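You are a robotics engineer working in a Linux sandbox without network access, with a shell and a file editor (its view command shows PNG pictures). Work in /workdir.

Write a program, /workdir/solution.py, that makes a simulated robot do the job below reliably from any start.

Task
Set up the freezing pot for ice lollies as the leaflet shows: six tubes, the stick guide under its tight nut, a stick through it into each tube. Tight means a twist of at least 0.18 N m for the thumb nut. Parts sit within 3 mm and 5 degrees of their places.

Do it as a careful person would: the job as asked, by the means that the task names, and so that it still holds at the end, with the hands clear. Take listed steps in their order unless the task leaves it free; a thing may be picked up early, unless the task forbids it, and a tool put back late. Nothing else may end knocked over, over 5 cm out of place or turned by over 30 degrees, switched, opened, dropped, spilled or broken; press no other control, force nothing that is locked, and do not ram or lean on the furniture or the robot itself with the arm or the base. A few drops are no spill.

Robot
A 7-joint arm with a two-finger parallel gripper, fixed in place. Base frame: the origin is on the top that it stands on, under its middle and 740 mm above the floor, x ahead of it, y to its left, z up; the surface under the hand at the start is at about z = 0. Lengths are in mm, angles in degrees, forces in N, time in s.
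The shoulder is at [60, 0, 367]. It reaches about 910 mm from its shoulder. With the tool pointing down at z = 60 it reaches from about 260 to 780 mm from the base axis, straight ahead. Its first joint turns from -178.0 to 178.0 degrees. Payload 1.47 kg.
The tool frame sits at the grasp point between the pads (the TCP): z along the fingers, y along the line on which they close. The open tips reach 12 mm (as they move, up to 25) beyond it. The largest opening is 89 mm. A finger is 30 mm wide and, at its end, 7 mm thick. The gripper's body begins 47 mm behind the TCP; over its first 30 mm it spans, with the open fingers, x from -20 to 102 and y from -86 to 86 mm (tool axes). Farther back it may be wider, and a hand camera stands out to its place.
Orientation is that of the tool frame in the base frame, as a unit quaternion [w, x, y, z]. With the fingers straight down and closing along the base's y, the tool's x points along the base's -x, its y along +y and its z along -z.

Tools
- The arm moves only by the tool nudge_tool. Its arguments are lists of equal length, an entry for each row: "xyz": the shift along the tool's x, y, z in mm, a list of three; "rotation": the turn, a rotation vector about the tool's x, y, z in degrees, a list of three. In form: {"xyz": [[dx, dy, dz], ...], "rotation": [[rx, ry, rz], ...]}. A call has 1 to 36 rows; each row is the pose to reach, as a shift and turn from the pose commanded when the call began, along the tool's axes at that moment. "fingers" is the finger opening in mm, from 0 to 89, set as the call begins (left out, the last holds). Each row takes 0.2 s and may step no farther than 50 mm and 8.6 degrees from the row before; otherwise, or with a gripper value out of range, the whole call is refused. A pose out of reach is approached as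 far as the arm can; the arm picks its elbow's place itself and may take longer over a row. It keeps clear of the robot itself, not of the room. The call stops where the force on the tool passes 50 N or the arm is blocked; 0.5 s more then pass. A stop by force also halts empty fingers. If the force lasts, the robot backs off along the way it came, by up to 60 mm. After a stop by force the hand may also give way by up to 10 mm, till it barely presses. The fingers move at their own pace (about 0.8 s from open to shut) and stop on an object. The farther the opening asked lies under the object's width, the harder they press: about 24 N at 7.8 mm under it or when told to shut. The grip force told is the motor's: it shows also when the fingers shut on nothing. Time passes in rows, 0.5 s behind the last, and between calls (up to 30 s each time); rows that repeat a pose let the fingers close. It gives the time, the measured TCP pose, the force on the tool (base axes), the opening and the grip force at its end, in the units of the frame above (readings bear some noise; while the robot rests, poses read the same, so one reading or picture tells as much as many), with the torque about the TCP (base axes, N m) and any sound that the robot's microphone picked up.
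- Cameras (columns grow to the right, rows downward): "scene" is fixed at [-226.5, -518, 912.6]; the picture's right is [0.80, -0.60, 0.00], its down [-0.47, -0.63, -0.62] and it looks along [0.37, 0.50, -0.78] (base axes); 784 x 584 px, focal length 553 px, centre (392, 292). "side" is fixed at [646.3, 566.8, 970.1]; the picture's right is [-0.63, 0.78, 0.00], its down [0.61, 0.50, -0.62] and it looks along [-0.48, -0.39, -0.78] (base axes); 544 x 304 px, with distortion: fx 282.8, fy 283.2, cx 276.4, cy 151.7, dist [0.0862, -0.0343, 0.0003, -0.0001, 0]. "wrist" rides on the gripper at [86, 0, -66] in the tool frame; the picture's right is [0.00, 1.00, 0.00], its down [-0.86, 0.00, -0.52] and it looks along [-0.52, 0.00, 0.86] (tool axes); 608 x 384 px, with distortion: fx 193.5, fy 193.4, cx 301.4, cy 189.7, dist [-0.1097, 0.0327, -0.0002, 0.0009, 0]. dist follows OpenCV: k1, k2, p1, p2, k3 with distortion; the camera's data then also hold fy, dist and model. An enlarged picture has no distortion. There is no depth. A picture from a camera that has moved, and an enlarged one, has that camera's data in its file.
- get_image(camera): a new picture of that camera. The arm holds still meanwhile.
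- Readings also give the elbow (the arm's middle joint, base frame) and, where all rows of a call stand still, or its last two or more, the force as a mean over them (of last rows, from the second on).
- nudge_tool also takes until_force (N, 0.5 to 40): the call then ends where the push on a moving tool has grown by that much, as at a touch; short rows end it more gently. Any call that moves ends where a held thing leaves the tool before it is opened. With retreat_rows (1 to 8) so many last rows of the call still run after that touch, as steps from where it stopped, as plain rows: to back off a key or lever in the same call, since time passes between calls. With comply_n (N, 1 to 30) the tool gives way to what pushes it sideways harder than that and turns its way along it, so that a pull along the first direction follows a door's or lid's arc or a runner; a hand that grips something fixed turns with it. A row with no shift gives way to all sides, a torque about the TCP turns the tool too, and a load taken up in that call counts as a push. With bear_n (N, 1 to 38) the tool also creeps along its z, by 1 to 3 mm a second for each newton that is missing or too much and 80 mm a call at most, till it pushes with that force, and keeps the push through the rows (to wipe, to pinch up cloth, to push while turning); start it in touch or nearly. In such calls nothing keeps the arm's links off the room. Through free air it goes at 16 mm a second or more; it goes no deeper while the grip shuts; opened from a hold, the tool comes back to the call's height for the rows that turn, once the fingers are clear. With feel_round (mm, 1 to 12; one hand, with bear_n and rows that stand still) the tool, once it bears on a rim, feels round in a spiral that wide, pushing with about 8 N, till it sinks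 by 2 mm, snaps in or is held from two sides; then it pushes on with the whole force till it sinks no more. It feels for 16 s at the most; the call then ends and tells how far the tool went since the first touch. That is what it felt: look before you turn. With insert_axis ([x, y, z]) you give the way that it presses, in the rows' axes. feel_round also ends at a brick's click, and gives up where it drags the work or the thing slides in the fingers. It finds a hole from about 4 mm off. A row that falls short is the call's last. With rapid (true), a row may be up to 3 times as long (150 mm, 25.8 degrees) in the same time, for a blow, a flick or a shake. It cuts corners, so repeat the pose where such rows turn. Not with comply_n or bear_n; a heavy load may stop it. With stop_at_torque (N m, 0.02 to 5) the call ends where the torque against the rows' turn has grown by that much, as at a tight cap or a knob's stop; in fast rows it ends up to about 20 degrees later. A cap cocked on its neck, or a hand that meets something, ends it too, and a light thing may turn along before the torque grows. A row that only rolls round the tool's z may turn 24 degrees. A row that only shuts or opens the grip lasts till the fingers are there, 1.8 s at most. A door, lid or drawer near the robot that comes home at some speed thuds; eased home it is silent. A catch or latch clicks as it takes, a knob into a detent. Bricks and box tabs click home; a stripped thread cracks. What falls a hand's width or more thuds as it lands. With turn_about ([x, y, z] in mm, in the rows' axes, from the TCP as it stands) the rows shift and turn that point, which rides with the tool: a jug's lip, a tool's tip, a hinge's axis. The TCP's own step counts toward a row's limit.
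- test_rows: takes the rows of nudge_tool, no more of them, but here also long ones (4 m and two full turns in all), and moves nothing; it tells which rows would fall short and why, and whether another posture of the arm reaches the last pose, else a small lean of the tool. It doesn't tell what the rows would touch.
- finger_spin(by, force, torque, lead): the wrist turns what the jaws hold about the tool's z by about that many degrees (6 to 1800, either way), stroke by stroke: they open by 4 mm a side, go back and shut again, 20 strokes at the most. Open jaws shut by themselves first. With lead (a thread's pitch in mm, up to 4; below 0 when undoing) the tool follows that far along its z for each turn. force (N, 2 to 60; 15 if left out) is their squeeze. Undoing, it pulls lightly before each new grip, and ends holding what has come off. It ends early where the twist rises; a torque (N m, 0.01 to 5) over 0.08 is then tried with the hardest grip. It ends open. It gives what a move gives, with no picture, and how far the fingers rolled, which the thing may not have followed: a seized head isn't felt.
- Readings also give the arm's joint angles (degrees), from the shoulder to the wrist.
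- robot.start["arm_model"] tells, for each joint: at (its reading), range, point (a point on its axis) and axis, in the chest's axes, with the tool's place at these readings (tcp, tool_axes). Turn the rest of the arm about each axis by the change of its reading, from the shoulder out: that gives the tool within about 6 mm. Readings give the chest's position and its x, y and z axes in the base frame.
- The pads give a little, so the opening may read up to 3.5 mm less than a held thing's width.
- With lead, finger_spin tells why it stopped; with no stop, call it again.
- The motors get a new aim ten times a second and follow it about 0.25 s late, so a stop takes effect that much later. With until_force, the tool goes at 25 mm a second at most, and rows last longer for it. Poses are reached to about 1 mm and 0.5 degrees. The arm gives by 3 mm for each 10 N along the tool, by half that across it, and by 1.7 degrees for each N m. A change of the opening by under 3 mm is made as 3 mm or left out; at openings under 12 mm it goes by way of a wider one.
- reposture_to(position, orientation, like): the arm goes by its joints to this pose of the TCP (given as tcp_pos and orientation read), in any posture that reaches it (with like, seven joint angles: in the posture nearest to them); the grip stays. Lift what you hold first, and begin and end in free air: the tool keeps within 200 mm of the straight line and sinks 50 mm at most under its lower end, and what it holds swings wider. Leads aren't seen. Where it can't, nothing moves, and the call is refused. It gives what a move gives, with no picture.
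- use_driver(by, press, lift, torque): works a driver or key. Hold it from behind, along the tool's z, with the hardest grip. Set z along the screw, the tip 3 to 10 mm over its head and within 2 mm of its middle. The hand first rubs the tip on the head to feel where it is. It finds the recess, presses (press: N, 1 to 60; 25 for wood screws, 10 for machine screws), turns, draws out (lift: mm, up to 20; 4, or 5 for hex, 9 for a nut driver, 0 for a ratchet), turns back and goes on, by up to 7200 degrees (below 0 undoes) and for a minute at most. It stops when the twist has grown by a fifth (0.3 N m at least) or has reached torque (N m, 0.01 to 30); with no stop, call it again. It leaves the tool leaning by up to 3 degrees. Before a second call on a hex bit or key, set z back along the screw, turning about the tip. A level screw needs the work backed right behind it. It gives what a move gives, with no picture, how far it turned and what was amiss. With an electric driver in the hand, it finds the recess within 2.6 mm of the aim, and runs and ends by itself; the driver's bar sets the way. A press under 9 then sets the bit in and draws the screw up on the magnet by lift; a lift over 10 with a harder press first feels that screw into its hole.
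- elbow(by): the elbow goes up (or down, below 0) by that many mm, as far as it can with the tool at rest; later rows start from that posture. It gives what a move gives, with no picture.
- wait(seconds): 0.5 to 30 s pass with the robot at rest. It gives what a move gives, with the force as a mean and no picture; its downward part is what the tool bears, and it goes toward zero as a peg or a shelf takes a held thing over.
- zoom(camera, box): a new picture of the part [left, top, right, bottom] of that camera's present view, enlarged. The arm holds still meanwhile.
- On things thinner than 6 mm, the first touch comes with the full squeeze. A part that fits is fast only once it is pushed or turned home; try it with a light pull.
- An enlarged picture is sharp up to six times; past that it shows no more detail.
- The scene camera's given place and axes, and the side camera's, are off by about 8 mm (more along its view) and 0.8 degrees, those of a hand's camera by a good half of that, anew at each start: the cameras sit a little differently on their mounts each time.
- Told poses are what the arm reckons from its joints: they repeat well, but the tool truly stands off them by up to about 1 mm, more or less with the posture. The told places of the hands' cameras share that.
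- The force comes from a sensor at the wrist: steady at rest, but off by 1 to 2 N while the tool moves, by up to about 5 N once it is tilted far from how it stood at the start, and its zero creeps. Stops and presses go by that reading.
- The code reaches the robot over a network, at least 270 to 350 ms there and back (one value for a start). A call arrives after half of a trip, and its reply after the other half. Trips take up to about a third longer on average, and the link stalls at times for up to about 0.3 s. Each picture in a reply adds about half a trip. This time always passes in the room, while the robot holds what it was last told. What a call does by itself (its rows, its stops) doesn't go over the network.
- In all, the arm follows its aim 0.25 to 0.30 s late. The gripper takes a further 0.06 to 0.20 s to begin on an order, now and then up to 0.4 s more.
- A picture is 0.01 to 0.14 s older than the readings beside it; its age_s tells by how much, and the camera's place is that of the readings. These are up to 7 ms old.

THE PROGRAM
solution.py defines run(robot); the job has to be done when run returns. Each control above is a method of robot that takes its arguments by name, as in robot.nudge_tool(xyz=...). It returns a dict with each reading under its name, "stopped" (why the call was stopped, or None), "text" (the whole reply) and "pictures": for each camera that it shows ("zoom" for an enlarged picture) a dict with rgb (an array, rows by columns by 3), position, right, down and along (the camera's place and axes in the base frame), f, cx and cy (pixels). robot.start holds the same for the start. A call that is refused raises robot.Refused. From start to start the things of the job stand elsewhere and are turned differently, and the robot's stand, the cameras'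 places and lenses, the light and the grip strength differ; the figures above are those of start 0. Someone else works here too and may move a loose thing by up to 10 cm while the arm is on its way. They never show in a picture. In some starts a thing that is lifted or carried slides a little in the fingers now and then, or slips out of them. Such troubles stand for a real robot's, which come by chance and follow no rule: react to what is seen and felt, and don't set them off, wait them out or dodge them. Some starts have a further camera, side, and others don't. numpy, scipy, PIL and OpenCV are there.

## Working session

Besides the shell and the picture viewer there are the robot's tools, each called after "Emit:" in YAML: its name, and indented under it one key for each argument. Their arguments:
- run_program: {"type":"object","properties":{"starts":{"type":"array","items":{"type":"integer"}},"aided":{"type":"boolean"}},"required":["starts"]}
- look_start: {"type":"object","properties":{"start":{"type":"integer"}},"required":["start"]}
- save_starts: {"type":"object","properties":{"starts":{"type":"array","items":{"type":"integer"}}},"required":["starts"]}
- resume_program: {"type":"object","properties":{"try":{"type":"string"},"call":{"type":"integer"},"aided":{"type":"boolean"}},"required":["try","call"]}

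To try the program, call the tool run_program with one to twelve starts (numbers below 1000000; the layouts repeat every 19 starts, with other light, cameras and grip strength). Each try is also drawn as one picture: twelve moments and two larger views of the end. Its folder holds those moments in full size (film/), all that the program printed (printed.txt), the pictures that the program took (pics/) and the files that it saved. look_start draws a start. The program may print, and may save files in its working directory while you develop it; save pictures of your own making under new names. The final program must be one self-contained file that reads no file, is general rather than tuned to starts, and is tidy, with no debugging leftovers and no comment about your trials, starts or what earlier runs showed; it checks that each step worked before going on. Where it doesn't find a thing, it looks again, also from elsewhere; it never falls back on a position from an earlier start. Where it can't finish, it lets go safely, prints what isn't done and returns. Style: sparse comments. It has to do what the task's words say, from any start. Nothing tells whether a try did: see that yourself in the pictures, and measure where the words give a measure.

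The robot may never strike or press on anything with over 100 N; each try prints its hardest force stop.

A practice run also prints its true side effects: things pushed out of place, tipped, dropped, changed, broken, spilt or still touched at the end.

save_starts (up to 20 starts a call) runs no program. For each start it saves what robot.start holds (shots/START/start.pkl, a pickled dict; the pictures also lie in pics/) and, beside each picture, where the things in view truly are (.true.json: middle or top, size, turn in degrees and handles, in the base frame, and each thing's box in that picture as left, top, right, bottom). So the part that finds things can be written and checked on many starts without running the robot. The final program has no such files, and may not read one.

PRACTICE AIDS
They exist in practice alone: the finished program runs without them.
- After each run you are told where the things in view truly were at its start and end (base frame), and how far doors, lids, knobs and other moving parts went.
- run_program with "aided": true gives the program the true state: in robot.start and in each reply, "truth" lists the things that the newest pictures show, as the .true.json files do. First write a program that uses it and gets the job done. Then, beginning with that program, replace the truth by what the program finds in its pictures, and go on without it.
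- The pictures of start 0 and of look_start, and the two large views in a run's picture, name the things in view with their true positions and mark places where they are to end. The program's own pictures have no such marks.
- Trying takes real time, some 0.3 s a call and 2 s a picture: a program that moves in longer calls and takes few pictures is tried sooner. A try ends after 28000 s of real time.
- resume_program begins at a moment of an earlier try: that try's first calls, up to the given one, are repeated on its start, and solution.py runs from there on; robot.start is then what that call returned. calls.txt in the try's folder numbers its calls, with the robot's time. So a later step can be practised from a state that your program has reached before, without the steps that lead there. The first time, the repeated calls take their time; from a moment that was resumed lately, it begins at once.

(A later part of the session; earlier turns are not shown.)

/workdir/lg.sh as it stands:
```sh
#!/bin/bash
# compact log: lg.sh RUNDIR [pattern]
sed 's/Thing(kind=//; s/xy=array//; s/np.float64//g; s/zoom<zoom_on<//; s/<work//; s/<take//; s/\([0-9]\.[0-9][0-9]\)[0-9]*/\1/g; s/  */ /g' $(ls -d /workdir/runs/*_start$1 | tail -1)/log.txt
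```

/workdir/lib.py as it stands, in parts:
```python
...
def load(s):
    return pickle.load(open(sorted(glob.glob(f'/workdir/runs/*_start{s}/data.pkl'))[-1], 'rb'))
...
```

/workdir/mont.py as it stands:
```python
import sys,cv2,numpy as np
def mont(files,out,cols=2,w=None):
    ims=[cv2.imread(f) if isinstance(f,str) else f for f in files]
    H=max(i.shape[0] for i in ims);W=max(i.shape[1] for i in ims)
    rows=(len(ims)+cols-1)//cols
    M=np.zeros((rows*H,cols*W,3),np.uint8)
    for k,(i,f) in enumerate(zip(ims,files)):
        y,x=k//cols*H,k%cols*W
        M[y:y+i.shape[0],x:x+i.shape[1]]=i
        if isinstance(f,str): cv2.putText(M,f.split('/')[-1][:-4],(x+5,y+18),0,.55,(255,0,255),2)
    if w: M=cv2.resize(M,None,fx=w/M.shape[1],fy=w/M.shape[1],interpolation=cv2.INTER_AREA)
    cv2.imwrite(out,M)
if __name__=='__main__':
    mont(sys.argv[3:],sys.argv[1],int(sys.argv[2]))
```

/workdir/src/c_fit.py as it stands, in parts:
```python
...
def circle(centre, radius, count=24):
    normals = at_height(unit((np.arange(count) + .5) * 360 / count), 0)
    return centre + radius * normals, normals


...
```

```bash
cd /workdir && ./lg.sh 96 | sed -n '1,40p;160,185p' | cut -c1-260; ls runs/024_start96
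```

```text
#1 1s grip<overview<survey [420.6,134.5,327.8,180.0,-0.0,0.0] F[0.0,0.2,-0.1] T0.0 w88.8 [74,-25,-48,133,-20,66,-142] 
#2 3s swing<travel<overview<survey [420.7,130.7,355.1,179.4,-1.8,-0.2] F[-0.1,-0.2,-0.1] T-0.01 w88.8 [47,-21,-24,132,-10,66,-151] 
#3 4s swing<travel<overview<survey [420.5,134.6,349.7,180.0,-0.2,-0.2] F[0.2,0.0,0.0] T0.01 w88.8 [21,-17,-1,131,0,66,-159] 
#4 7s swing<travel<overview<survey [365.8,320.6,334.5,126.4,3.6,-20.7] F[0.0,0.3,0.4] T-0.01 w88.8 [46,-19,0,142,0,36,-80] 
#5 10s swing<travel<overview<survey [204.9,447.5,349.9,72.0,42.0,0.0] F[0.2,0.8,1.1] T0.03 w88.8 [71,-21,1,154,1,5,-1] 
#6 pic0 picture<overview<survey 
#7 12s swing<travel<overview<survey [375.3,349.0,349.6,48.0,42.0,0.2] F[-0.2,-0.2,0.2] T-0.01 w88.8 [48,-21,0,154,1,5,-1] 
#8 14s swing<travel<overview<survey [489.7,190.4,350.0,24.2,41.9,-0.0] F[-0.7,-0.8,-0.6] T0.05 w88.8 [24,-21,0,154,1,5,-1] 
#9 pic1 picture<overview<survey 
#10 16s swing<travel<overview<survey [529.7,-1.1,350.1,0.3,41.9,-0.1] F[-0.4,-2.5,-1.5] T0.21 w88.8 [0,-21,-1,154,0,5,0] 
#11 18s swing<travel<overview<survey [489.0,-191.7,349.9,-24.0,42.0,-0.1] F[-0.5,-2.6,-1.8] T0.24 w88.8 [-24,-21,0,154,0,5,0] 
#12 pic2 picture<overview<survey 
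#13 20s swing<travel<overview<survey [374.0,-349.3,350.0,-48.1,42.0,0.3] F[-0.6,-3.1,-2.0] T0.23 w88.8 [-47,-21,-1,154,0,5,0] 
#14 22s swing<travel<overview<survey [204.6,-446.8,349.9,-71.8,42.0,0.1] F[-0.6,-3.1,-2.1] T0.12 w88.8 [-70,-21,-2,154,-2,5,1] 
#15 pic3 picture<overview<survey 
#16 24s swing<travel<overview<survey [168.7,-332.9,350.0,-72.1,11.9,-0.2] F[-0.1,-1.0,-0.5] T0.0 w88.8 [-70,-34,-2,147,-2,55,2] 
#17 pic4 picture<overview<survey 
#18 27s swing<travel<overview<survey [294.4,-259.3,349.9,-48.1,12.0,-0.2] F[-0.3,-0.9,-0.8] T0.02 w88.8 [-46,-34,-1,148,-2,55,1] 
#19 28s swing<travel<overview<survey [380.5,-142.2,349.6,-23.9,12.0,-0.2] F[-0.3,-1.0,-0.5] T0.03 w88.8 [-24,-34,0,147,0,55,0] 
#20 pic5 picture<overview<survey 
#21 30s swing<travel<overview<survey [410.6,0.7,350.3,-0.2,12.0,-0.2] F[-0.2,-0.9,-0.4] T0.03 w88.8 [0,-34,0,147,0,55,0] 
#22 32s swing<travel<overview<survey [379.7,142.6,350.3,23.8,12.1,-0.1] F[-0.3,0.0,-0.3] T-0.01 w88.8 [24,-34,0,147,0,55,0] 
#23 pic6 picture<overview<survey 
#24 34s swing<travel<overview<survey [293.3,260.6,349.7,47.9,12.0,-0.4] F[-0.1,0.3,0.4] T0.0 w88.8 [47,-34,2,147,1,55,0] 
#25 36s swing<travel<overview<survey [167.6,333.2,349.4,72.1,11.9,-0.4] F[0.3,0.5,0.4] T0.01 w88.8 [71,-34,1,147,0,55,0] 
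#26 pic7 picture<overview<survey 
#27 41s swing<travel<views_round<calibrate<survey [415.9,274.0,355.4,-22.5,3.0,5.0] F[0.0,0.2,0.2] T0.0 w88.8 [40,-9,-3,124,-1,60,60] 
#28 44s swing<travel<views_round<calibrate<survey [604.7,30.0,309.8,-116.8,-0.1,0.1] F[0.1,0.2,-0.1] T0.0 w88.8 [4,15,-1,101,0,64,120] 
#29 pic8 views_round<calibrate<survey []
#30 47s swing<travel<views_round<calibrate<survey [548.7,-10.8,189.9,-76.7,0.1,-0.1] F[-0.1,0.1,-0.2] T0.0 w88.8 [-2,15,1,123,0,42,76] 
#31 pic9 views_round<calibrate<survey []
#32 50s swing<travel<views_round<calibrate<survey [520.2,-55.0,309.8,-6.9,-0.1,-0.0] F[-0.1,0.0,0.0] T-0.01 w88.8 [-10,0,3,120,0,60,0] 
#33 pic10 views_round<calibrate<survey []
#34 54s swing<travel<views_round<calibrate<survey [518.8,-139.7,189.7,63.3,0.2,0.3] F[0.0,-0.1,0.2] T0.0 w88.8 [-19,13,2,125,0,42,-80] 
#35 pic11 views_round<calibrate<survey []
#36 57s swing<travel<views_round<calibrate<survey [566.4,-89.3,309.9,102.9,-0.2,0.1] F[0.1,-0.4,0.0] T-0.01 w88.8 [-10,9,0,108,0,62,-113] 
#37 pic12 views_round<calibrate<survey [('g pot',[569,-61,56],34,0)]
mount [ 0.08 3.24 -14.9 0.37 -0.27 -0.19] [1. 1. 1. 1. 1.] [0.36 0.33]
#38 64s swing<travel<look_at_pot<survey [514.8,-53.6,219.5,-6.9,-0.1,-0.1] F[0.1,-0.2,0.5] T0.01 w88.8 [-2,6,-5,128,1,45,0] 
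#39 pic13 look_at_pot<survey [('g pot',[569,-61,56],34,0)]
#143 274s grip<back_off [515.1,-52.5,219.8,-7.2,-0.0,0.1] F[-0.2,0.0,-0.1] T-0.02 w51.2 [-6,6,0,128,0,45,0] 
#144 276s back_off [514.4,-52.4,260.2,-7.2,-0.0,0.1] F[-0.3,-0.1,0.1] T-0.01 w51.2 [-6,2,0,126,0,52,0] 
#145 278s grip<overview<survey [514.4,-52.4,260.3,-7.2,-0.0,0.1] F[-0.3,0.0,0.0] T-0.01 w88.8 [-6,2,0,126,0,52,0] 
#146 279s swing<travel<overview<survey [514.2,-52.5,350.4,-7.2,0.2,0.1] F[-0.3,-0.4,0.1] T-0.02 w88.8 [-6,-3,0,117,0,66,0] 
#147 281s swing<travel<overview<survey [399.0,-337.9,338.6,-45.4,21.1,0.3] F[-0.5,-1.2,-0.6] T0.05 w88.8 [-43,-12,-2,135,0,36,1] 
#148 283s swing<travel<overview<survey [168.2,-455.4,348.4,-75.0,40.7,-6.3] F[2.8,5.1,-3.3] T-0.36 w82.5 [-89,-22,13,153,-9,7,11] the force on the tool passed its limit at 83 N (the readings [('stops so far','1,the hardest at 83 N')]
PRINT Trouble: the force on the tool passed its limit at 83 N (the readings are from after the stop); the commanded pose is now the measured one
#149 285s grip<back_off [170.1,-454.6,349.0,-75.3,41.2,-5.0] F[4.9,-1.4,-3.1] T0.06 w87.5 [-87,-22,11,154,-8,6,9] [('stops so far','1,the hardest at 83 N')]
#150 286s back_off [170.1,-454.6,349.0,-75.3,41.2,-5.0] F[5.0,-1.5,-3.2] T0.05 w87.5 [-87,-22,11,154,-8,6,9] [('stops so far','1,the hardest at 83 N')]
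#151 287s grip<overview<survey [170.1,-454.6,349.0,-75.3,41.2,-5.0] F[5.0,-1.5,-2.9] T0.05 w87.5 [-87,-22,11,154,-8,6,9] [('stops so far','1,the hardest at 83 N')]
#152 289s swing<travel<overview<survey [288.2,-410.5,349.8,-61.1,42.1,-0.1] F[-1.0,-3.5,-2.0] T0.24 w88.8 [-63,-21,2,154,2,5,-1] [('stops so far','1,the hardest at 83 N')]
#153 pic31 picture<overview<survey 
#154 292s swing<travel<overview<survey [434.4,-283.2,349.6,-37.2,42.0,-0.3] F[-1.0,-3.2,-1.8] T0.28 w88.8 [-39,-21,2,154,1,5,0] [('stops so far','1,the hardest at 83 N')]
#155 294s swing<travel<overview<survey [517.8,-105.7,349.5,-13.0,41.8,-0.1] F[-0.9,-2.7,-1.5] T0.26 w88.8 [-14,-21,1,154,1,5,-1] [('stops so far','1,the hardest at 83 N')]
#156 pic32 picture<overview<survey 
#157 296s swing<travel<overview<survey [521.2,89.8,349.7,10.8,41.8,0.1] F[-0.4,-1.7,-0.8] T0.14 w88.8 [10,-21,1,154,1,5,-1] [('stops so far','1,the hardest at 83 N')]
#158 298s swing<travel<overview<survey [445.1,269.4,350.4,35.1,41.8,0.1] F[-0.5,-1.0,0.1] T0.04 w88.8 [35,-21,0,154,1,5,-1] [('stops so far','1,the hardest at 83 N')]
#159 pic33 picture<overview<survey 
#160 301s swing<travel<overview<survey [301.8,402.8,350.2,59.1,41.7,-0.4] F[0.3,0.1,0.7] T0.01 w88.8 [58,-21,2,154,1,6,0] [('stops so far','1,the hardest at 83 N')]
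#161 303s swing<travel<overview<survey [117.2,466.0,350.4,82.8,41.8,0.2] F[0.2,1.1,1.1] T0.02 w88.8 [82,-21,1,154,2,5,-1] [('stops so far','1,the hardest at 83 N')]
#162 pic34 picture<overview<survey 
#163 306s swing<travel<overview<survey [102.3,347.4,350.4,83.1,12.2,-0.2] F[0.2,0.5,0.8] T0.01 w88.8 [81,-34,2,147,1,55,-1] [('stops so far','1,the hardest at 83 N')]
#164 pic35 picture<overview<survey 
#165 308s swing<travel<overview<survey [240.9,300.5,349.8,58.9,11.9,0.0] F[-0.4,0.5,0.6] T-0.02 w88.8 [56,-34,2,147,2,55,-1] [('stops so far','1,the hardest at 83 N')]
#166 310s swing<travel<overview<survey [346.4,200.3,349.9,34.9,11.9,0.1] F[-0.5,0.3,0.2] T-0.03 w88.8 [36,-34,-1,147,0,55,0] [('stops so far','1,the hardest at 83 N')]
#167 pic36 picture<overview<survey 
calls.txt
data.pkl
film
film.png
log.txt
pics
printed.txt
solution.py
```

View /workdir/runs/024_start96/film.png

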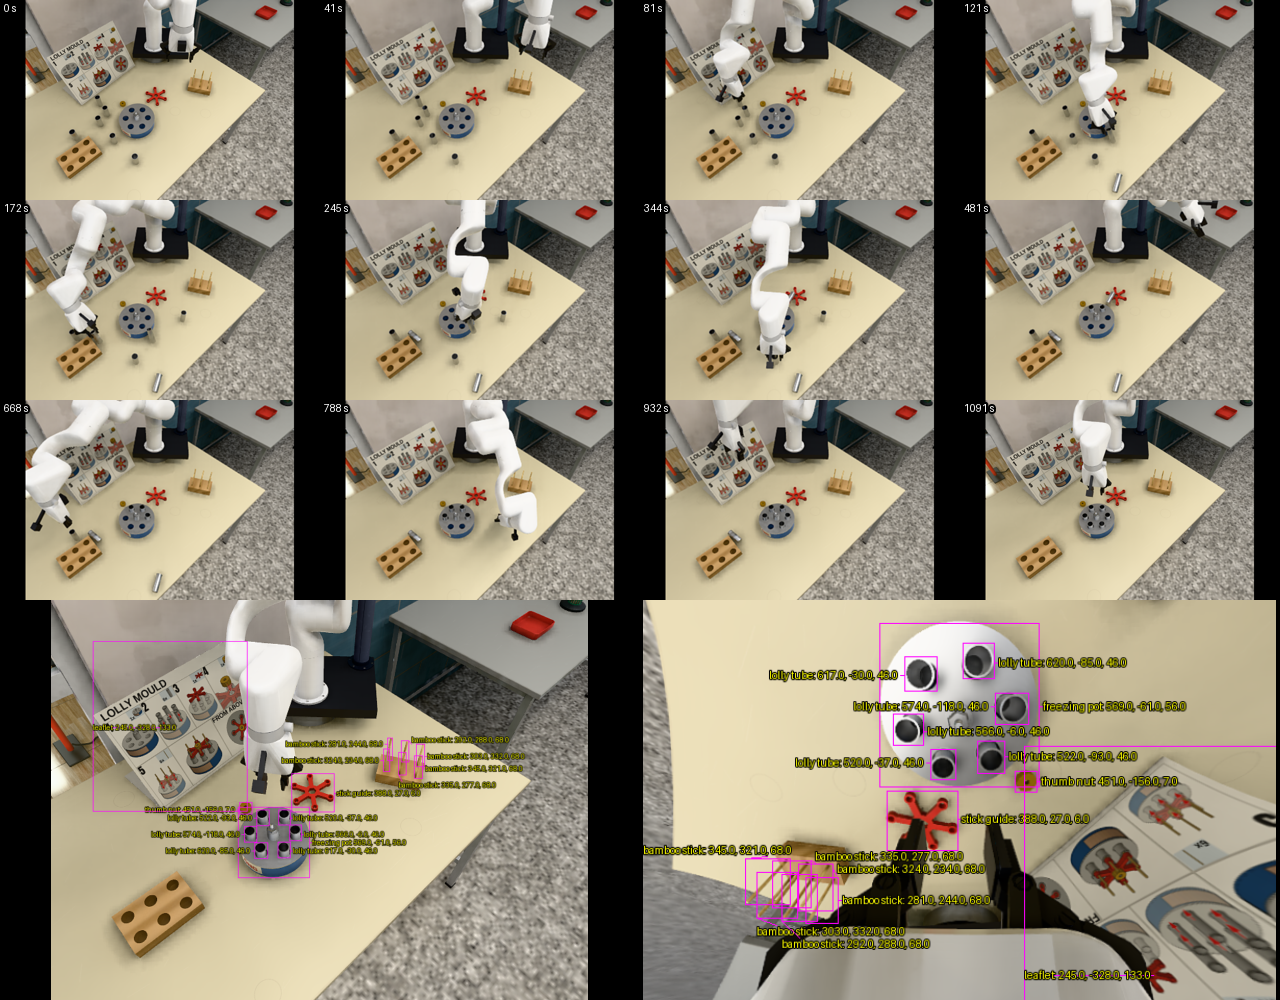

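```bash
cd /workdir && cat show.py; ls runs/024_start96/pics | head -20; ls runs/024_start96/film; ls shots/1 shots/1/pics; cat shots/1/pics/000_scene.json
```

```text
import sys,pickle,cv2
from mont import mont
d=pickle.load(open(sys.argv[1]+'/data.pkl','rb'))['log']
idx=eval(sys.argv[2])
ims=[]
for i in idx:
    if i>=len(d): break
    im=d[i]['pic']['rgb'][...,::-1].copy(); cv2.putText(im,f"{i} {d[i]['tag']}",(5,18),0,.55,(255,0,255),2); ims.append(im)
mont(ims,sys.argv[3] if len(sys.argv)>3 else '/tmp/a.png',3)
000_scene.json
000_scene.png
000_side.json
000_side.png
000_wrist.json
000_wrist.png
007_wrist.json
007_wrist.png
011_wrist.json
011_wrist.png
014_wrist.json
014_wrist.png
018_wrist.json
018_wrist.png
020_wrist.json
020_wrist.png
024_wrist.json
024_wrist.png
028_wrist.json
028_wrist.png
00_0s.png
01_41s.png
02_81s.png
03_121s.png
04_172s.png
05_245s.png
06_344s.png
07_481s.png
08_668s.png
09_788s.png
10_932s.png
11_1091s.png
shots/1:
pics
start.pkl

shots/1/pics:
000_scene.json
000_scene.png
000_scene.true.json
000_side.json
000_side.png
000_side.true.json
000_wrist.json
000_wrist.png
000_wrist.true.json
{"position": [1181.3, -224.2, 840.9], "right": [0.3401, 0.9404, 0.0], "down": [0.6518, -0.2357, -0.7208], "along": [-0.6779, 0.2451, -0.6931], "f": 722.0, "cx": 392.0, "cy": 292.0, "age_s": 0.069}
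```

```bash
cd /workdir && cat mont.py && python -c "
import cv2
from mont import mont
ims=[]
for s in range(19):
    im=cv2.imread(f'shots/{s}/pics/000_scene.png'); cv2.putText(im,str(s),(10,40),0,1.4,(255,0,255),3); ims.append(cv2.resize(im,(520,388)))
import numpy as np
ims.append(np.zeros_like(ims[0]));ims.append(np.zeros_like(ims[0]))
cv2.imwrite('/tmp/a.png',np.vstack([np.hstack(ims[i:i+3]) for i in (0,3,6)]))
cv2.imwrite('/tmp/b.png',np.vstack([np.hstack(ims[i:i+3]) for i in (9,12,15,18)]))
"
```

```text
import sys,cv2,numpy as np
def mont(files,out,cols=2,w=None):
    ims=[cv2.imread(f) if isinstance(f,str) else f for f in files]
    H=max(i.shape[0] for i in ims);W=max(i.shape[1] for i in ims)
    rows=(len(ims)+cols-1)//cols
    M=np.zeros((rows*H,cols*W,3),np.uint8)
    for k,(i,f) in enumerate(zip(ims,files)):
        y,x=k//cols*H,k%cols*W
        M[y:y+i.shape[0],x:x+i.shape[1]]=i
        if isinstance(f,str): cv2.putText(M,f.split('/')[-1][:-4],(x+5,y+18),0,.55,(255,0,255),2)
    if w: M=cv2.resize(M,None,fx=w/M.shape[1],fy=w/M.shape[1],interpolation=cv2.INTER_AREA)
    cv2.imwrite(out,M)
if __name__=='__main__':
    mont(sys.argv[3:],sys.argv[1],int(sys.argv[2]))
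```

View /tmp/a.png

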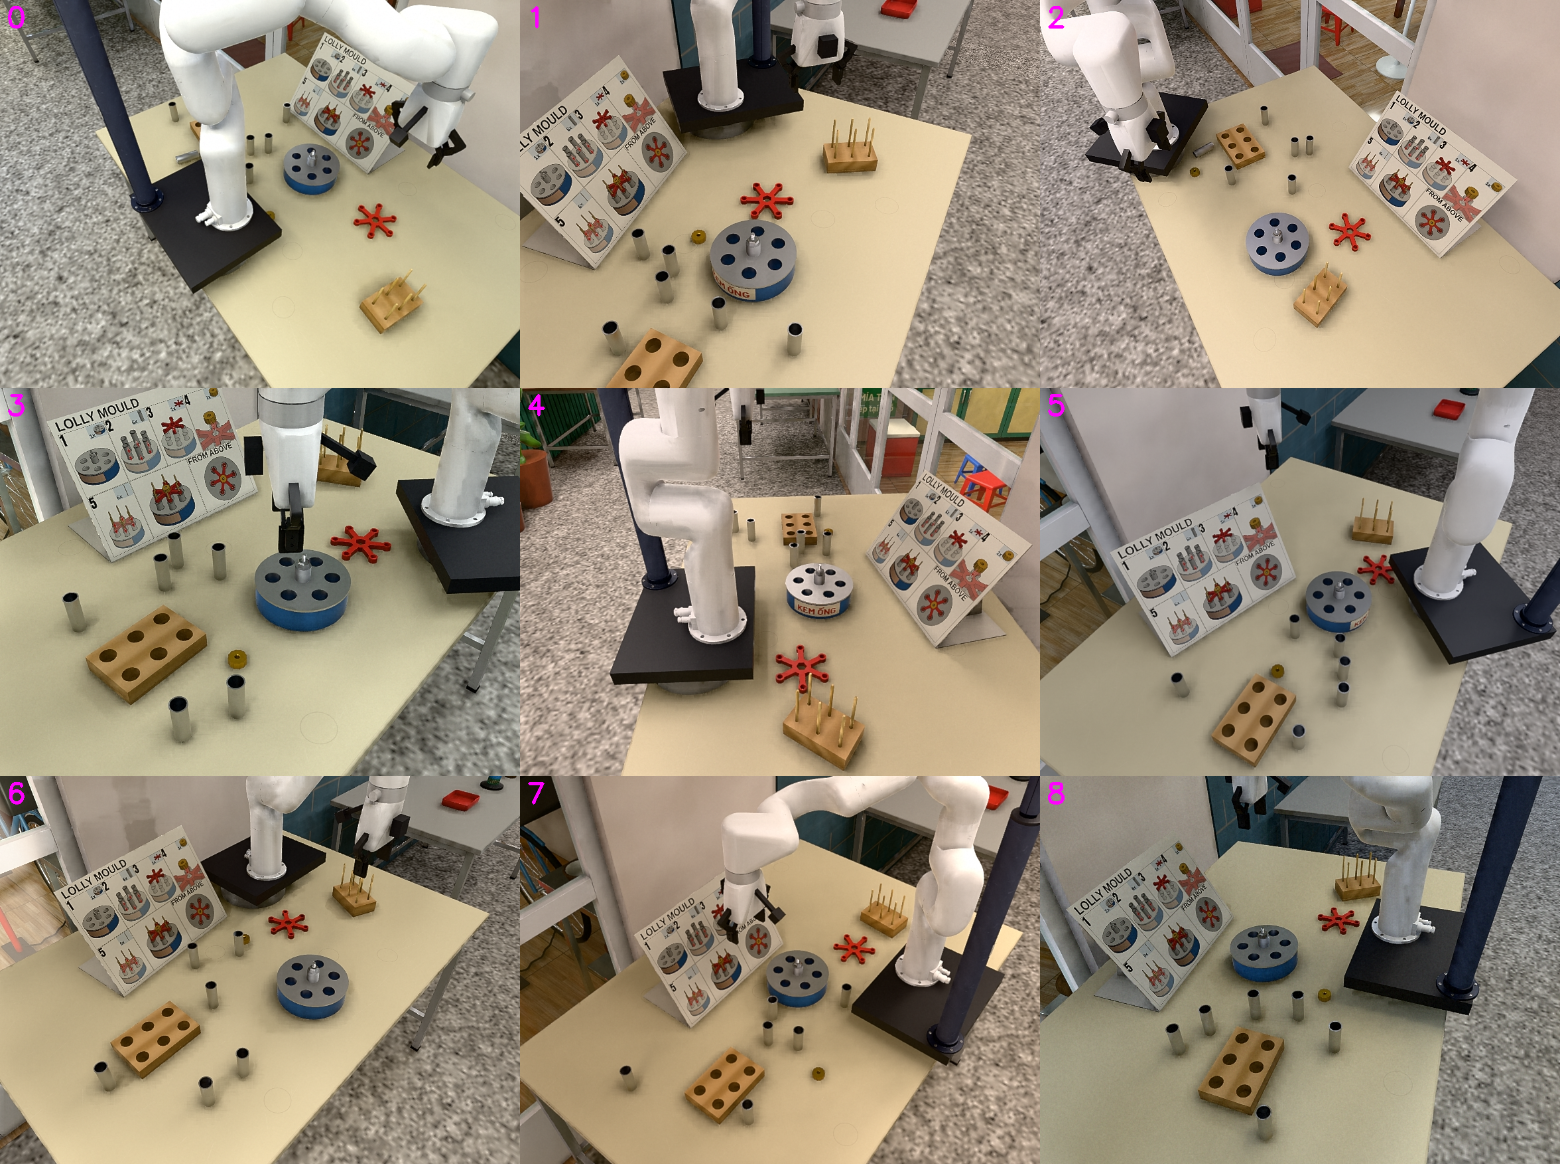

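View /tmp/b.png

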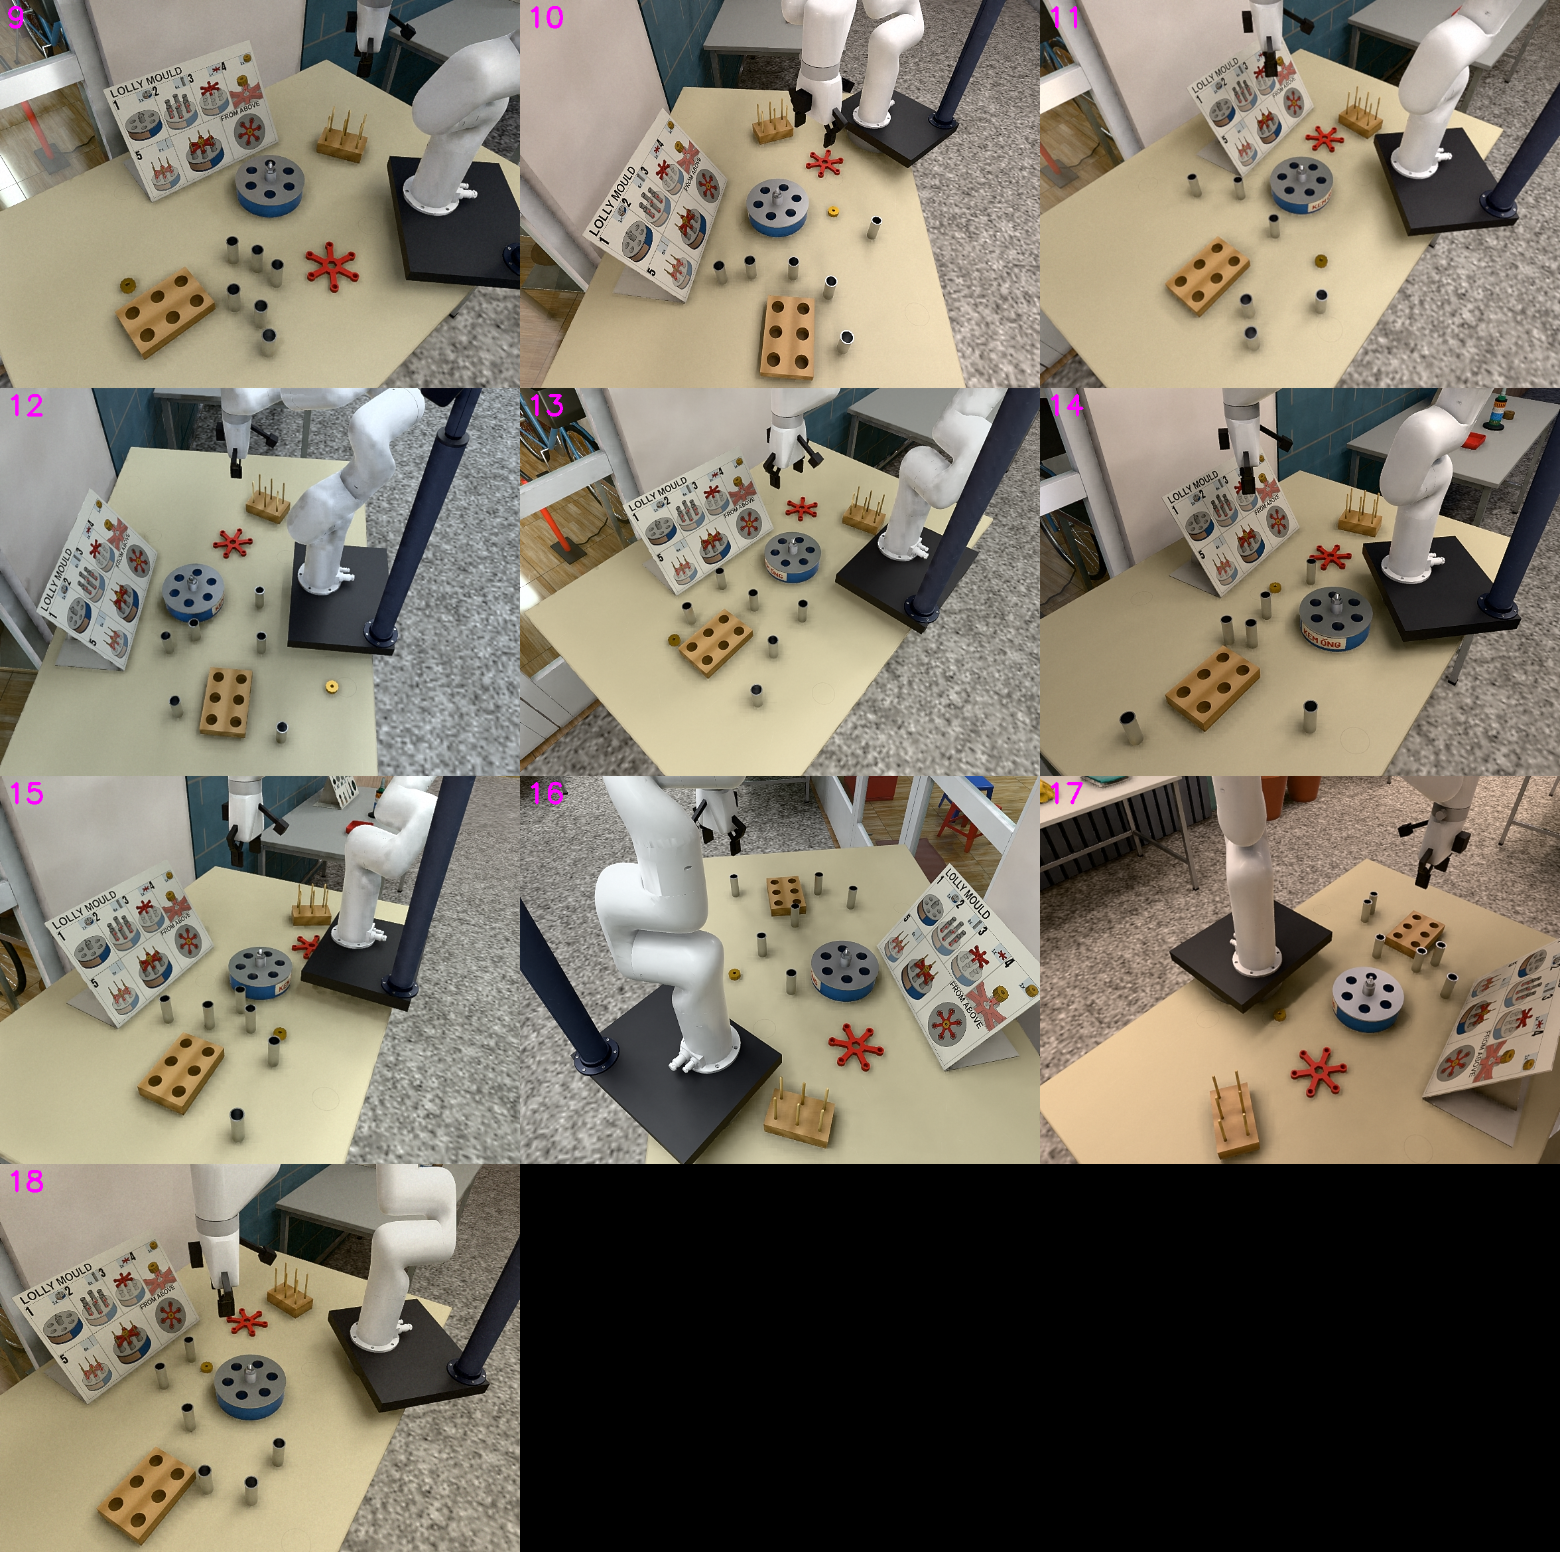

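```bash
cd /workdir && cat src/b_view.py; cat lib.py; cat shots/1/pics/000_scene.true.json | head -c 1500
```

```text
class Camera:
    """What has been learnt about the wrist camera: mounting error, table colour, fingers in view."""

    def __init__(self):
        self.mount = np.zeros(6)
        self.table = np.zeros(3, np.float32)
        self.fingers = None


class View:
    def __init__(self, picture, camera, wide=False):
        self.camera, self.wide = camera, wide
        self.rgb = picture['rgb'].astype(np.float32)
        u, _, vt = np.linalg.svd(np.array([picture['right'], picture['down'], picture['along']]).T)
        self.told = np.array(picture['position'], float), u @ vt
        self.focal = np.array([picture['f'], picture.get('fy', picture['f'])])
        self.centre = np.array([picture['cx'], picture['cy']]) - .5
        self.dist = picture.get('dist')
        log = np.log(cv2.GaussianBlur(self.rgb, (0, 0), .7) + 8)
        self.colour = np.stack([log[..., 0] - log[..., 1], log[..., 1] - log[..., 2], log[..., 1]], -1)

    def place(self):
        position, axes = self.told
        mount = self.camera.mount
        return position + axes @ mount[:3], axes @ Rotation.from_rotvec(mount[3:], degrees=True).as_matrix()

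    def project(self, points):
        position, axes = self.place()
        d = (np.asarray(points, float) - position) @ axes
        u = d[..., :2] / np.maximum(d[..., 2:], 1e-3)
        if self.dist is not None:
            k1, k2, p1, p2, k3 = self.dist
            x, y = u[..., 0], u[..., 1]
            r2 = np.minimum(x * x + y * y, 4.5)
            gain = 1 + r2 * (k1 + r2 * (k2 + r2 * k3))
            u = np.stack([x * gain + 2 * p1 * x * y + p2 * (r2 + 2 * x * x),
                          y * gain + 2 * p2 * x * y + p1 * (r2 + 2 * y * y)], -1)
        return u * self.focal + self.centre

    def sample(self, image, points):
        u = np.clip(self.project(points), -10, 5000).astype(np.float32)
        return cv2.remap(image, u[..., 0], u[..., 1], cv2.INTER_LINEAR, borderValue=(np.nan,) * 4)

    def unhidden(self, image):
        image = image.astype(np.float32)
        if self.wide and self.camera.fingers is not None:
            image[self.camera.fingers] = np.nan
        return image

    @cached_property
    def edges(self):
        """For each pixel, the cosine and sine of twice its edge's direction, times how clear the edge is."""
        blur = self.focal[0] / 400
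        down, right = np.gradient(cv2.GaussianBlur(self.colour, (0, 0), blur) * [4, 3, 1] * max(blur, 1), axis=(0, 1))
        energy = (down ** 2 + right ** 2).sum(-1, keepdims=True) + .016 ** 2
        return self.unhidden(np.dstack([(down ** 2 - right ** 2).sum(-1), -2 * (down * right).sum(-1)]) / energy)

    @cached_property
    def coloured(self):
        return np.max([self.feature(name) for name in ('wood', 'red', 'brass')], 0)

    def feature(self, name):
        """How much each pixel has the named look, from 0 to 1, judged against the table's colour."""
        red, yellow, light = np.moveaxis(self.colour - self.camera.table, -1, 0)
        looks = dict(
            table=lambda: ramp(abs(red), .09, .05) * ramp(yellow, -.11, -.06) * ramp(yellow, .25, .15) * ramp(light, -1.1, -.8),
            grey=lambda: ramp(yellow, -.06, -.12) * ramp(red, -.3, -.2) * ramp(light, -1.2, -.8),
            red=lambda: ramp(red, .25, .5) * ramp(yellow, .7, .5) * ramp(light, -2.6, -2.2),
            wood=lambda: ramp(red, .07, .12) * ramp(red, .45, .3) * ramp(yellow, -.02, .06) * ramp(yellow, .8, .55) * ramp(light, -1.3, -1),
            cane=lambda: ramp(yellow, -.08, 0) * ramp(red, .5, .35) * ramp(light, -1.4, -1),
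            bamboo=lambda: ramp(ridges(yellow + 2 * red, int(self.focal[0] / 16)), .08, .2) * ramp(light, -1.4, -1.1),
            brass=lambda: np.maximum(ramp(yellow, .3, .7), ramp(light, .05, .12) * ramp(red, .03, .06)) * ramp(red, .6, .45),
            blue=lambda: ramp(yellow, -.3, -.5) * ramp(red, -.1, -.3),
            dark=lambda: ramp(light + red, -.45, -1.2))
        return self.unhidden(looks[name]())


def ridges(image, width):
    return cv2.morphologyEx(image, cv2.MORPH_TOPHAT, np.ones((width, width), np.uint8))


def grid(centre, half, step):
    a, b = (c + np.arange(-h, h + step / 2, step) for c, h in zip(centre, np.broadcast_to(half, 2)))
    return np.stack(np.meshgrid(a, b, indexing='ij'), -1)


def at_height(xy, z):
    return np.concatenate([xy, np.broadcast_to(np.asarray(z, float)[..., None], xy.shape[:-1] + (1,))], -1)


def hidden(boxes, eye, cells, z):
    """Which cells of the level plane z lie behind solids, as seen from the eye."""
    mask, around = np.zeros(cells.shape[:2], np.uint8), unit(np.arange(16) * 22.5 + 11.25)
    step = cells[1, 0, 0] - cells[0, 0, 0]
    for x, y, yaw, half_x, half_y, radius, top in boxes:
        if top > z:
            foot = [x, y] + (around * radius + np.sign(around) * [half_x, half_y]) @ unit([yaw, yaw + 90])
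            cast = eye[:2] + (foot - eye[:2]) * (eye[2] - z) / max(eye[2] - top, 20)
            corners = (np.vstack([foot, cast]) - cells[0, 0])[:, ::-1] / step
            cv2.fillConvexPoly(mask, cv2.convexHull(corners.round().astype(np.int32)), 1)
    return mask > 0


def overhead(views, name, cells, z, boxes=()):
    """The mean of a feature over the views, in the level plane z, and where that plane was seen."""
    maps = np.array([np.where(hidden(boxes, view.place()[0], cells, z), np.nan,
                              view.sample(view.feature(name), at_height(cells, z))) for view in views])
    count = np.isfinite(maps).sum(0)
    mean = np.nansum(maps, 0) / np.maximum(count, min(len(views), 1.6))
    return mean.astype(np.float32), (count > 0).astype(np.float32)


def table_outline(views):
    cells = grid(*WORKSPACE, 8)
    labels = ndimage.label(ndimage.binary_opening(overhead(views, 'table', cells, 0)[0] > .7, iterations=3))[0]
    return cv2.convexHull(cells[labels == np.bincount(labels[labels > 0]).argmax()].astype(np.float32))


def band(inner, outer):
    return lambda x, y: (np.hypot(x, y) >= inner) & (np.hypot(x, y) <= outer)


def spots(centres, radius):
    return lambda x, y: np.min([np.hypot(x - a, y - b) for a, b in centres], 0) <= radius


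def slab(half_x, half_y, y0=0):
    return lambda x, y: (abs(x) <= half_x) & (abs(y - y0) <= half_y)


def border(half_x, half_y, width):
    return lambda x, y: slab(half_x + width, half_y + width)(x, y) & ~slab(half_x, half_y)(x, y)


def on_board(name, along, z, radius):
    return name, z, spots([(a, z * LEAFLET_LEAN - 98) for a in along], radius)


SIXFOLD = unit(np.arange(6) * 60)
BETWEEN = unit(np.arange(6) * 60 + 30)

POT_FACE = [('grey', 58, band(76, 86)), ('-grey', 58, band(95, 104))]
GUIDE_FACE = [('red', 12, spots(np.r_[30 * SIXFOLD, 42 * SIXFOLD], 5)), ('-red', 12, spots(48 * BETWEEN, 10))]

# For each kind: its radius, the turn after which it looks the same, the search step, the least score, and
# the regions that mark it as (feature, height, shape). A leading minus asks for the feature's absence.
TEMPLATES = {
    'pot': (105, 60, 4, .25, POT_FACE + [('grey', 58, spots(62 * BETWEEN, 8)), ('dark', 58, spots(RING * SIXFOLD, 11))]),
    'filled pot': (105, 60, 4, .25, POT_FACE + [('dark', 84, spots(RING * SIXFOLD, 9))]),
    'covered pot': (105, 60, 4, .25, POT_FACE + [(name, z + SEAT['guide'], shape) for name, z, shape in GUIDE_FACE]),
    'leaflet': (220, 360, 10, .001, [
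        on_board('red', [51], 190, 24), on_board('red', [-27], 79, 24), on_board('red', [126], 58, 24),
        on_board('-red', [-150, -40, 140], 225, 24), on_board('-red', [-90, 50], 68, 20), on_board('blue', [8], 38, 22),
        ('table', 0, slab(205, 10, -120))]),
    'tube block': (120, 180, 6, .5, [('wood', 32, border(76, 47, 7)), ('wood', 32, slab(80, 6)), ('-wood', 32, border(90, 61, 10))]),
    'stick block': (95, 180, 6, .45, [('wood', 38, slab(38, 63)), ('-wood', 38, border(45, 70, 10))]),
    'guide': (70, 60, 4, .3, GUIDE_FACE + [('red', 12, band(13, 19))]),
    'nut': (30, 0, 3, .3, [('brass', 14, band(6, 14)), ('-brass', 14, band(21, 29)), ('-wood', 14, band(24, 30))]),
    'tube': (22, 0, 3, .55, [('dark', 76, band(0, 8)), ('-dark', 76, band(14, 20))]),
    'fallen tube': (60, 180, 4, .4, [('-table', 20, slab(33, 5)), ('grey', 22, slab(33, 4)),
                                     ('table', 8, slab(40, 4, 24)), ('table', 8, slab(40, 4, -24))]),
    'fallen stick': (75, 180, 2, .48, [('bamboo', 4, slab(55, 1.5)), ('-bamboo', 4, border(64, 8, 5)), ('table', 2, border(64, 8, 5))]),
}


def match(kind, views, centre, half, step=None, boxes=()):
    """Where in an area the kind's template fits: (score, place, turn), the best first."""
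    radius, period, usual_step, least, regions = TEMPLATES[kind]
    step = step or usual_step
    pad = int(radius / step) + 1
    cells = grid(centre, np.asarray(half) + pad * step, step)
    offsets = grid((0, 0), pad * step, step)
    planes = {(name.lstrip('-'), z) for name, z, _ in regions}
    maps = {(name, z): overhead(views, name, cells, z, boxes) for name, z in planes}
    best, turn = np.zeros((2,) + cells.shape[:2])
    count = max(1, int(np.radians(period) * radius / (2.5 * step)))
    for yaw in np.arange(count) * period / count:
        score = 1
        for name, z, shape in regions:
            value, seen = maps[name.lstrip('-'), z]
            kernel = shape(*local(offsets, 0, yaw)).astype(np.float32)
            kernel /= kernel.sum()
            value = seen - value if name[0] == '-' else value
            score = score * cv2.filter2D(value, -1, kernel).clip(0) / cv2.filter2D(seen, -1, kernel).clip(.6)
        turn[score > best] = yaw
        best = np.maximum(best, score)
    cells, best, turn = (a[pad:-pad, pad:-pad] for a in (cells, best, turn))
    found = []
    while best.max() > least:
        i = np.unravel_index(best.argmax(), best.shape)
        found.append((best[i], cells[i], turn[i]))
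        best[np.linalg.norm(cells - cells[i], axis=-1) < radius] = 0
    return found


def learn_colours(camera, views):
    cells = grid((400, 0), (220, 450), 10)
    colours = np.vstack([view.sample(view.colour, at_height(cells, 0)).reshape(-1, 3) for view in views])
    colours = colours[np.isfinite(colours).all(1)]
    colours = colours[colours[:, 2] > np.percentile(colours[:, 2], 80) - .5]
    table = np.median(colours, 0)
    for _ in range(4):
        table = np.median(colours[np.abs(colours - table)[:, :2].max(1) < .05], 0)
    camera.table = table
    fingers = np.percentile([view.colour[..., 2] for view in views], 80, axis=0) < table[2] - .9
    fingers[:int(views[0].centre[1])] = False
    fingers[int(views[0].centre[1] + .75 * views[0].focal[1]):] = True
    camera.fingers = ndimage.binary_dilation(fingers, iterations=5)
import glob,pickle,json,time,sys
exec(''.join(open(f).read() for f in sorted(glob.glob('/workdir/src/[a-y]_*.py'))))
from mont import mont
np.set_printoptions(suppress=True,precision=2,linewidth=200)
def load(s):
    return pickle.load(open(sorted(glob.glob(f'/workdir/runs/*_start{s}/data.pkl'))[-1], 'rb'))
NAMES={'pot':'freezing pot','leaflet':'leaflet','tube':'lolly tube','fallen tube':'lolly tube','guide':'stick guide','nut':'thumb nut','tube block':'tube block','stick block':'stick block'}
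def truth(D,kind):
    return [t for t in D['truth'] if t['name']==NAMES[kind] and (t['tilt']>45)==kind.startswith('fallen')]
def session(s):
    """data, camera with the learnt colours and logged mount"""
    import re
    f=sorted(glob.glob(f'/workdir/runs/*_start{s}/data.pkl'))[-1]
    D=pickle.load(open(f,'rb')); cam=Camera()
    learn_colours(cam,[View(l['pic'],cam,True) for l in D['log'] if l['tag'].startswith('picture<overview')][:8])
    try: cam.mount=np.array(re.findall(r'^mount \[(.*?)\]',open(f.replace('data.pkl','log.txt')).read(),re.M)[0].split(),float)
    except Exception: cam.mount=pickle.load(open('/workdir/cal2.pkl','rb'))[s]
    return D,cam
def tr(l,name): return [t for t in l['truth'] or [] if t['name']==name]
{"time_s": 0.0, "things": [{"name": "freezing pot", "centre": [569.0, -61.0, 56.0], "size": [180.0, 180.0, 112.0], "yaw": 34.0, "tilt": 0, "foot_top_z": [0.0, 112.0], "box": [286, 331, 417, 455]}, {"name": "lolly tube", "centre": [462.0, -281.0, 38.0], "size": [26.0, 26.0, 76.0], "yaw": -55.0, "tilt": 0, "foot_top_z": [0.0, 76.0], "box": [167, 343, 196, 391]}, {"name": "lolly tube", "centre": [588.0, -251.0, 38.0], "size": [26.0, 26.0, 76.0], "yaw": 42.0, "tilt": 0, "foot_top_z": [0.0, 76.0], "box": [203, 407, 232, 457]}, {"name": "lolly tube", "centre": [670.0, -355.0, 38.0], "size": [26.0, 26.0, 76.0], "yaw": 167.0, "tilt": 0, "foot_top_z": [0.0, 76.0], "box": [123, 482, 160, 534]}, {"name": "lolly tube", "centre": [777.0, -46.0, 38.0], "size": [26.0, 26.0, 76.0], "yaw": 4.0, "tilt": 0, "foot_top_z": [0.0, 76.0], "box": [403, 485, 427, 536]}, {"name": "lolly tube", "centre": [527.0, -228.0, 38.0], "size": [26.0, 26.0, 76.0], "yaw": 85.0, "tilt": 0, "foot_top_z": [0.0, 76.0], "box": [213, 368, 241, 417]}, {"name": "lolly tube", "centre": [681.0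, -162.0, 38.0], "size": [26.0, 26.0, 76.0], "yaw": 156.0, "tilt": 0, "foot_top_z": [0.0, 76.0], "box": [288, 446, 314, 497]}, {"name": "stick guide", "centre": [388.0, 27.0, 6.0], "size": [131.0, 116.0, 12.0], "yaw": 130.0, "tilt": 0, "foot_top_z": [0.0, 12.0], "box": [332, 275, 413, 331]}, {"name": "bamboo stick", "centre": [345.0, 321.0, 68.0], "size": [6.0, 6.0, 120.0], "yaw": 166.0, "tilt": 0, "foot_top_z": [8.0, 128.0], "box": [5
```

```bash
cd /workdir && cat > /tmp/top.py <<'E'
import json,cv2,numpy as np,sys
def top(s,cam,res=4):
    j=json.load(open(f'shots/{s}/pics/000_{cam}.json')); im=cv2.imread(f'shots/{s}/pics/000_{cam}.png')
    xs=np.arange(1200,-400,-res); ys=np.arange(1000,-1000,-res)
    X,Y=np.meshgrid(xs,ys,indexing='ij'); P=np.stack([X,Y,0*X],-1)-j['position']
    c=P@np.array([j['right'],j['down'],j['along']]).T
    u=c[...,0]/c[...,2]*j['f']+j['cx']; v=c[...,1]/c[...,2]*j['f']+j['cy']; u[c[...,2]<0]=-1
    o=cv2.remap(im,u.astype('f4'),v.astype('f4'),1)
    px=lambda x,y:(int((1000-y)/res),int((1200-x)/res))
    for r in 350,470: cv2.circle(o,px(60,0),r//res,(0,0,255),1)
    cv2.putText(o,str(s),(10,30),0,1,(255,0,255),2)
    return o
L=eval(sys.argv[1])
ims=[top(s,'scene') for s in L]
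cv2.imwrite('/tmp/a.png',np.vstack([np.hstack(ims[i:i+3]) for i in range(0,len(L),3)]))
E
python /tmp/top.py '[1,20,6,25,0,10,3,5,17]'
```

```text
(no output)
```

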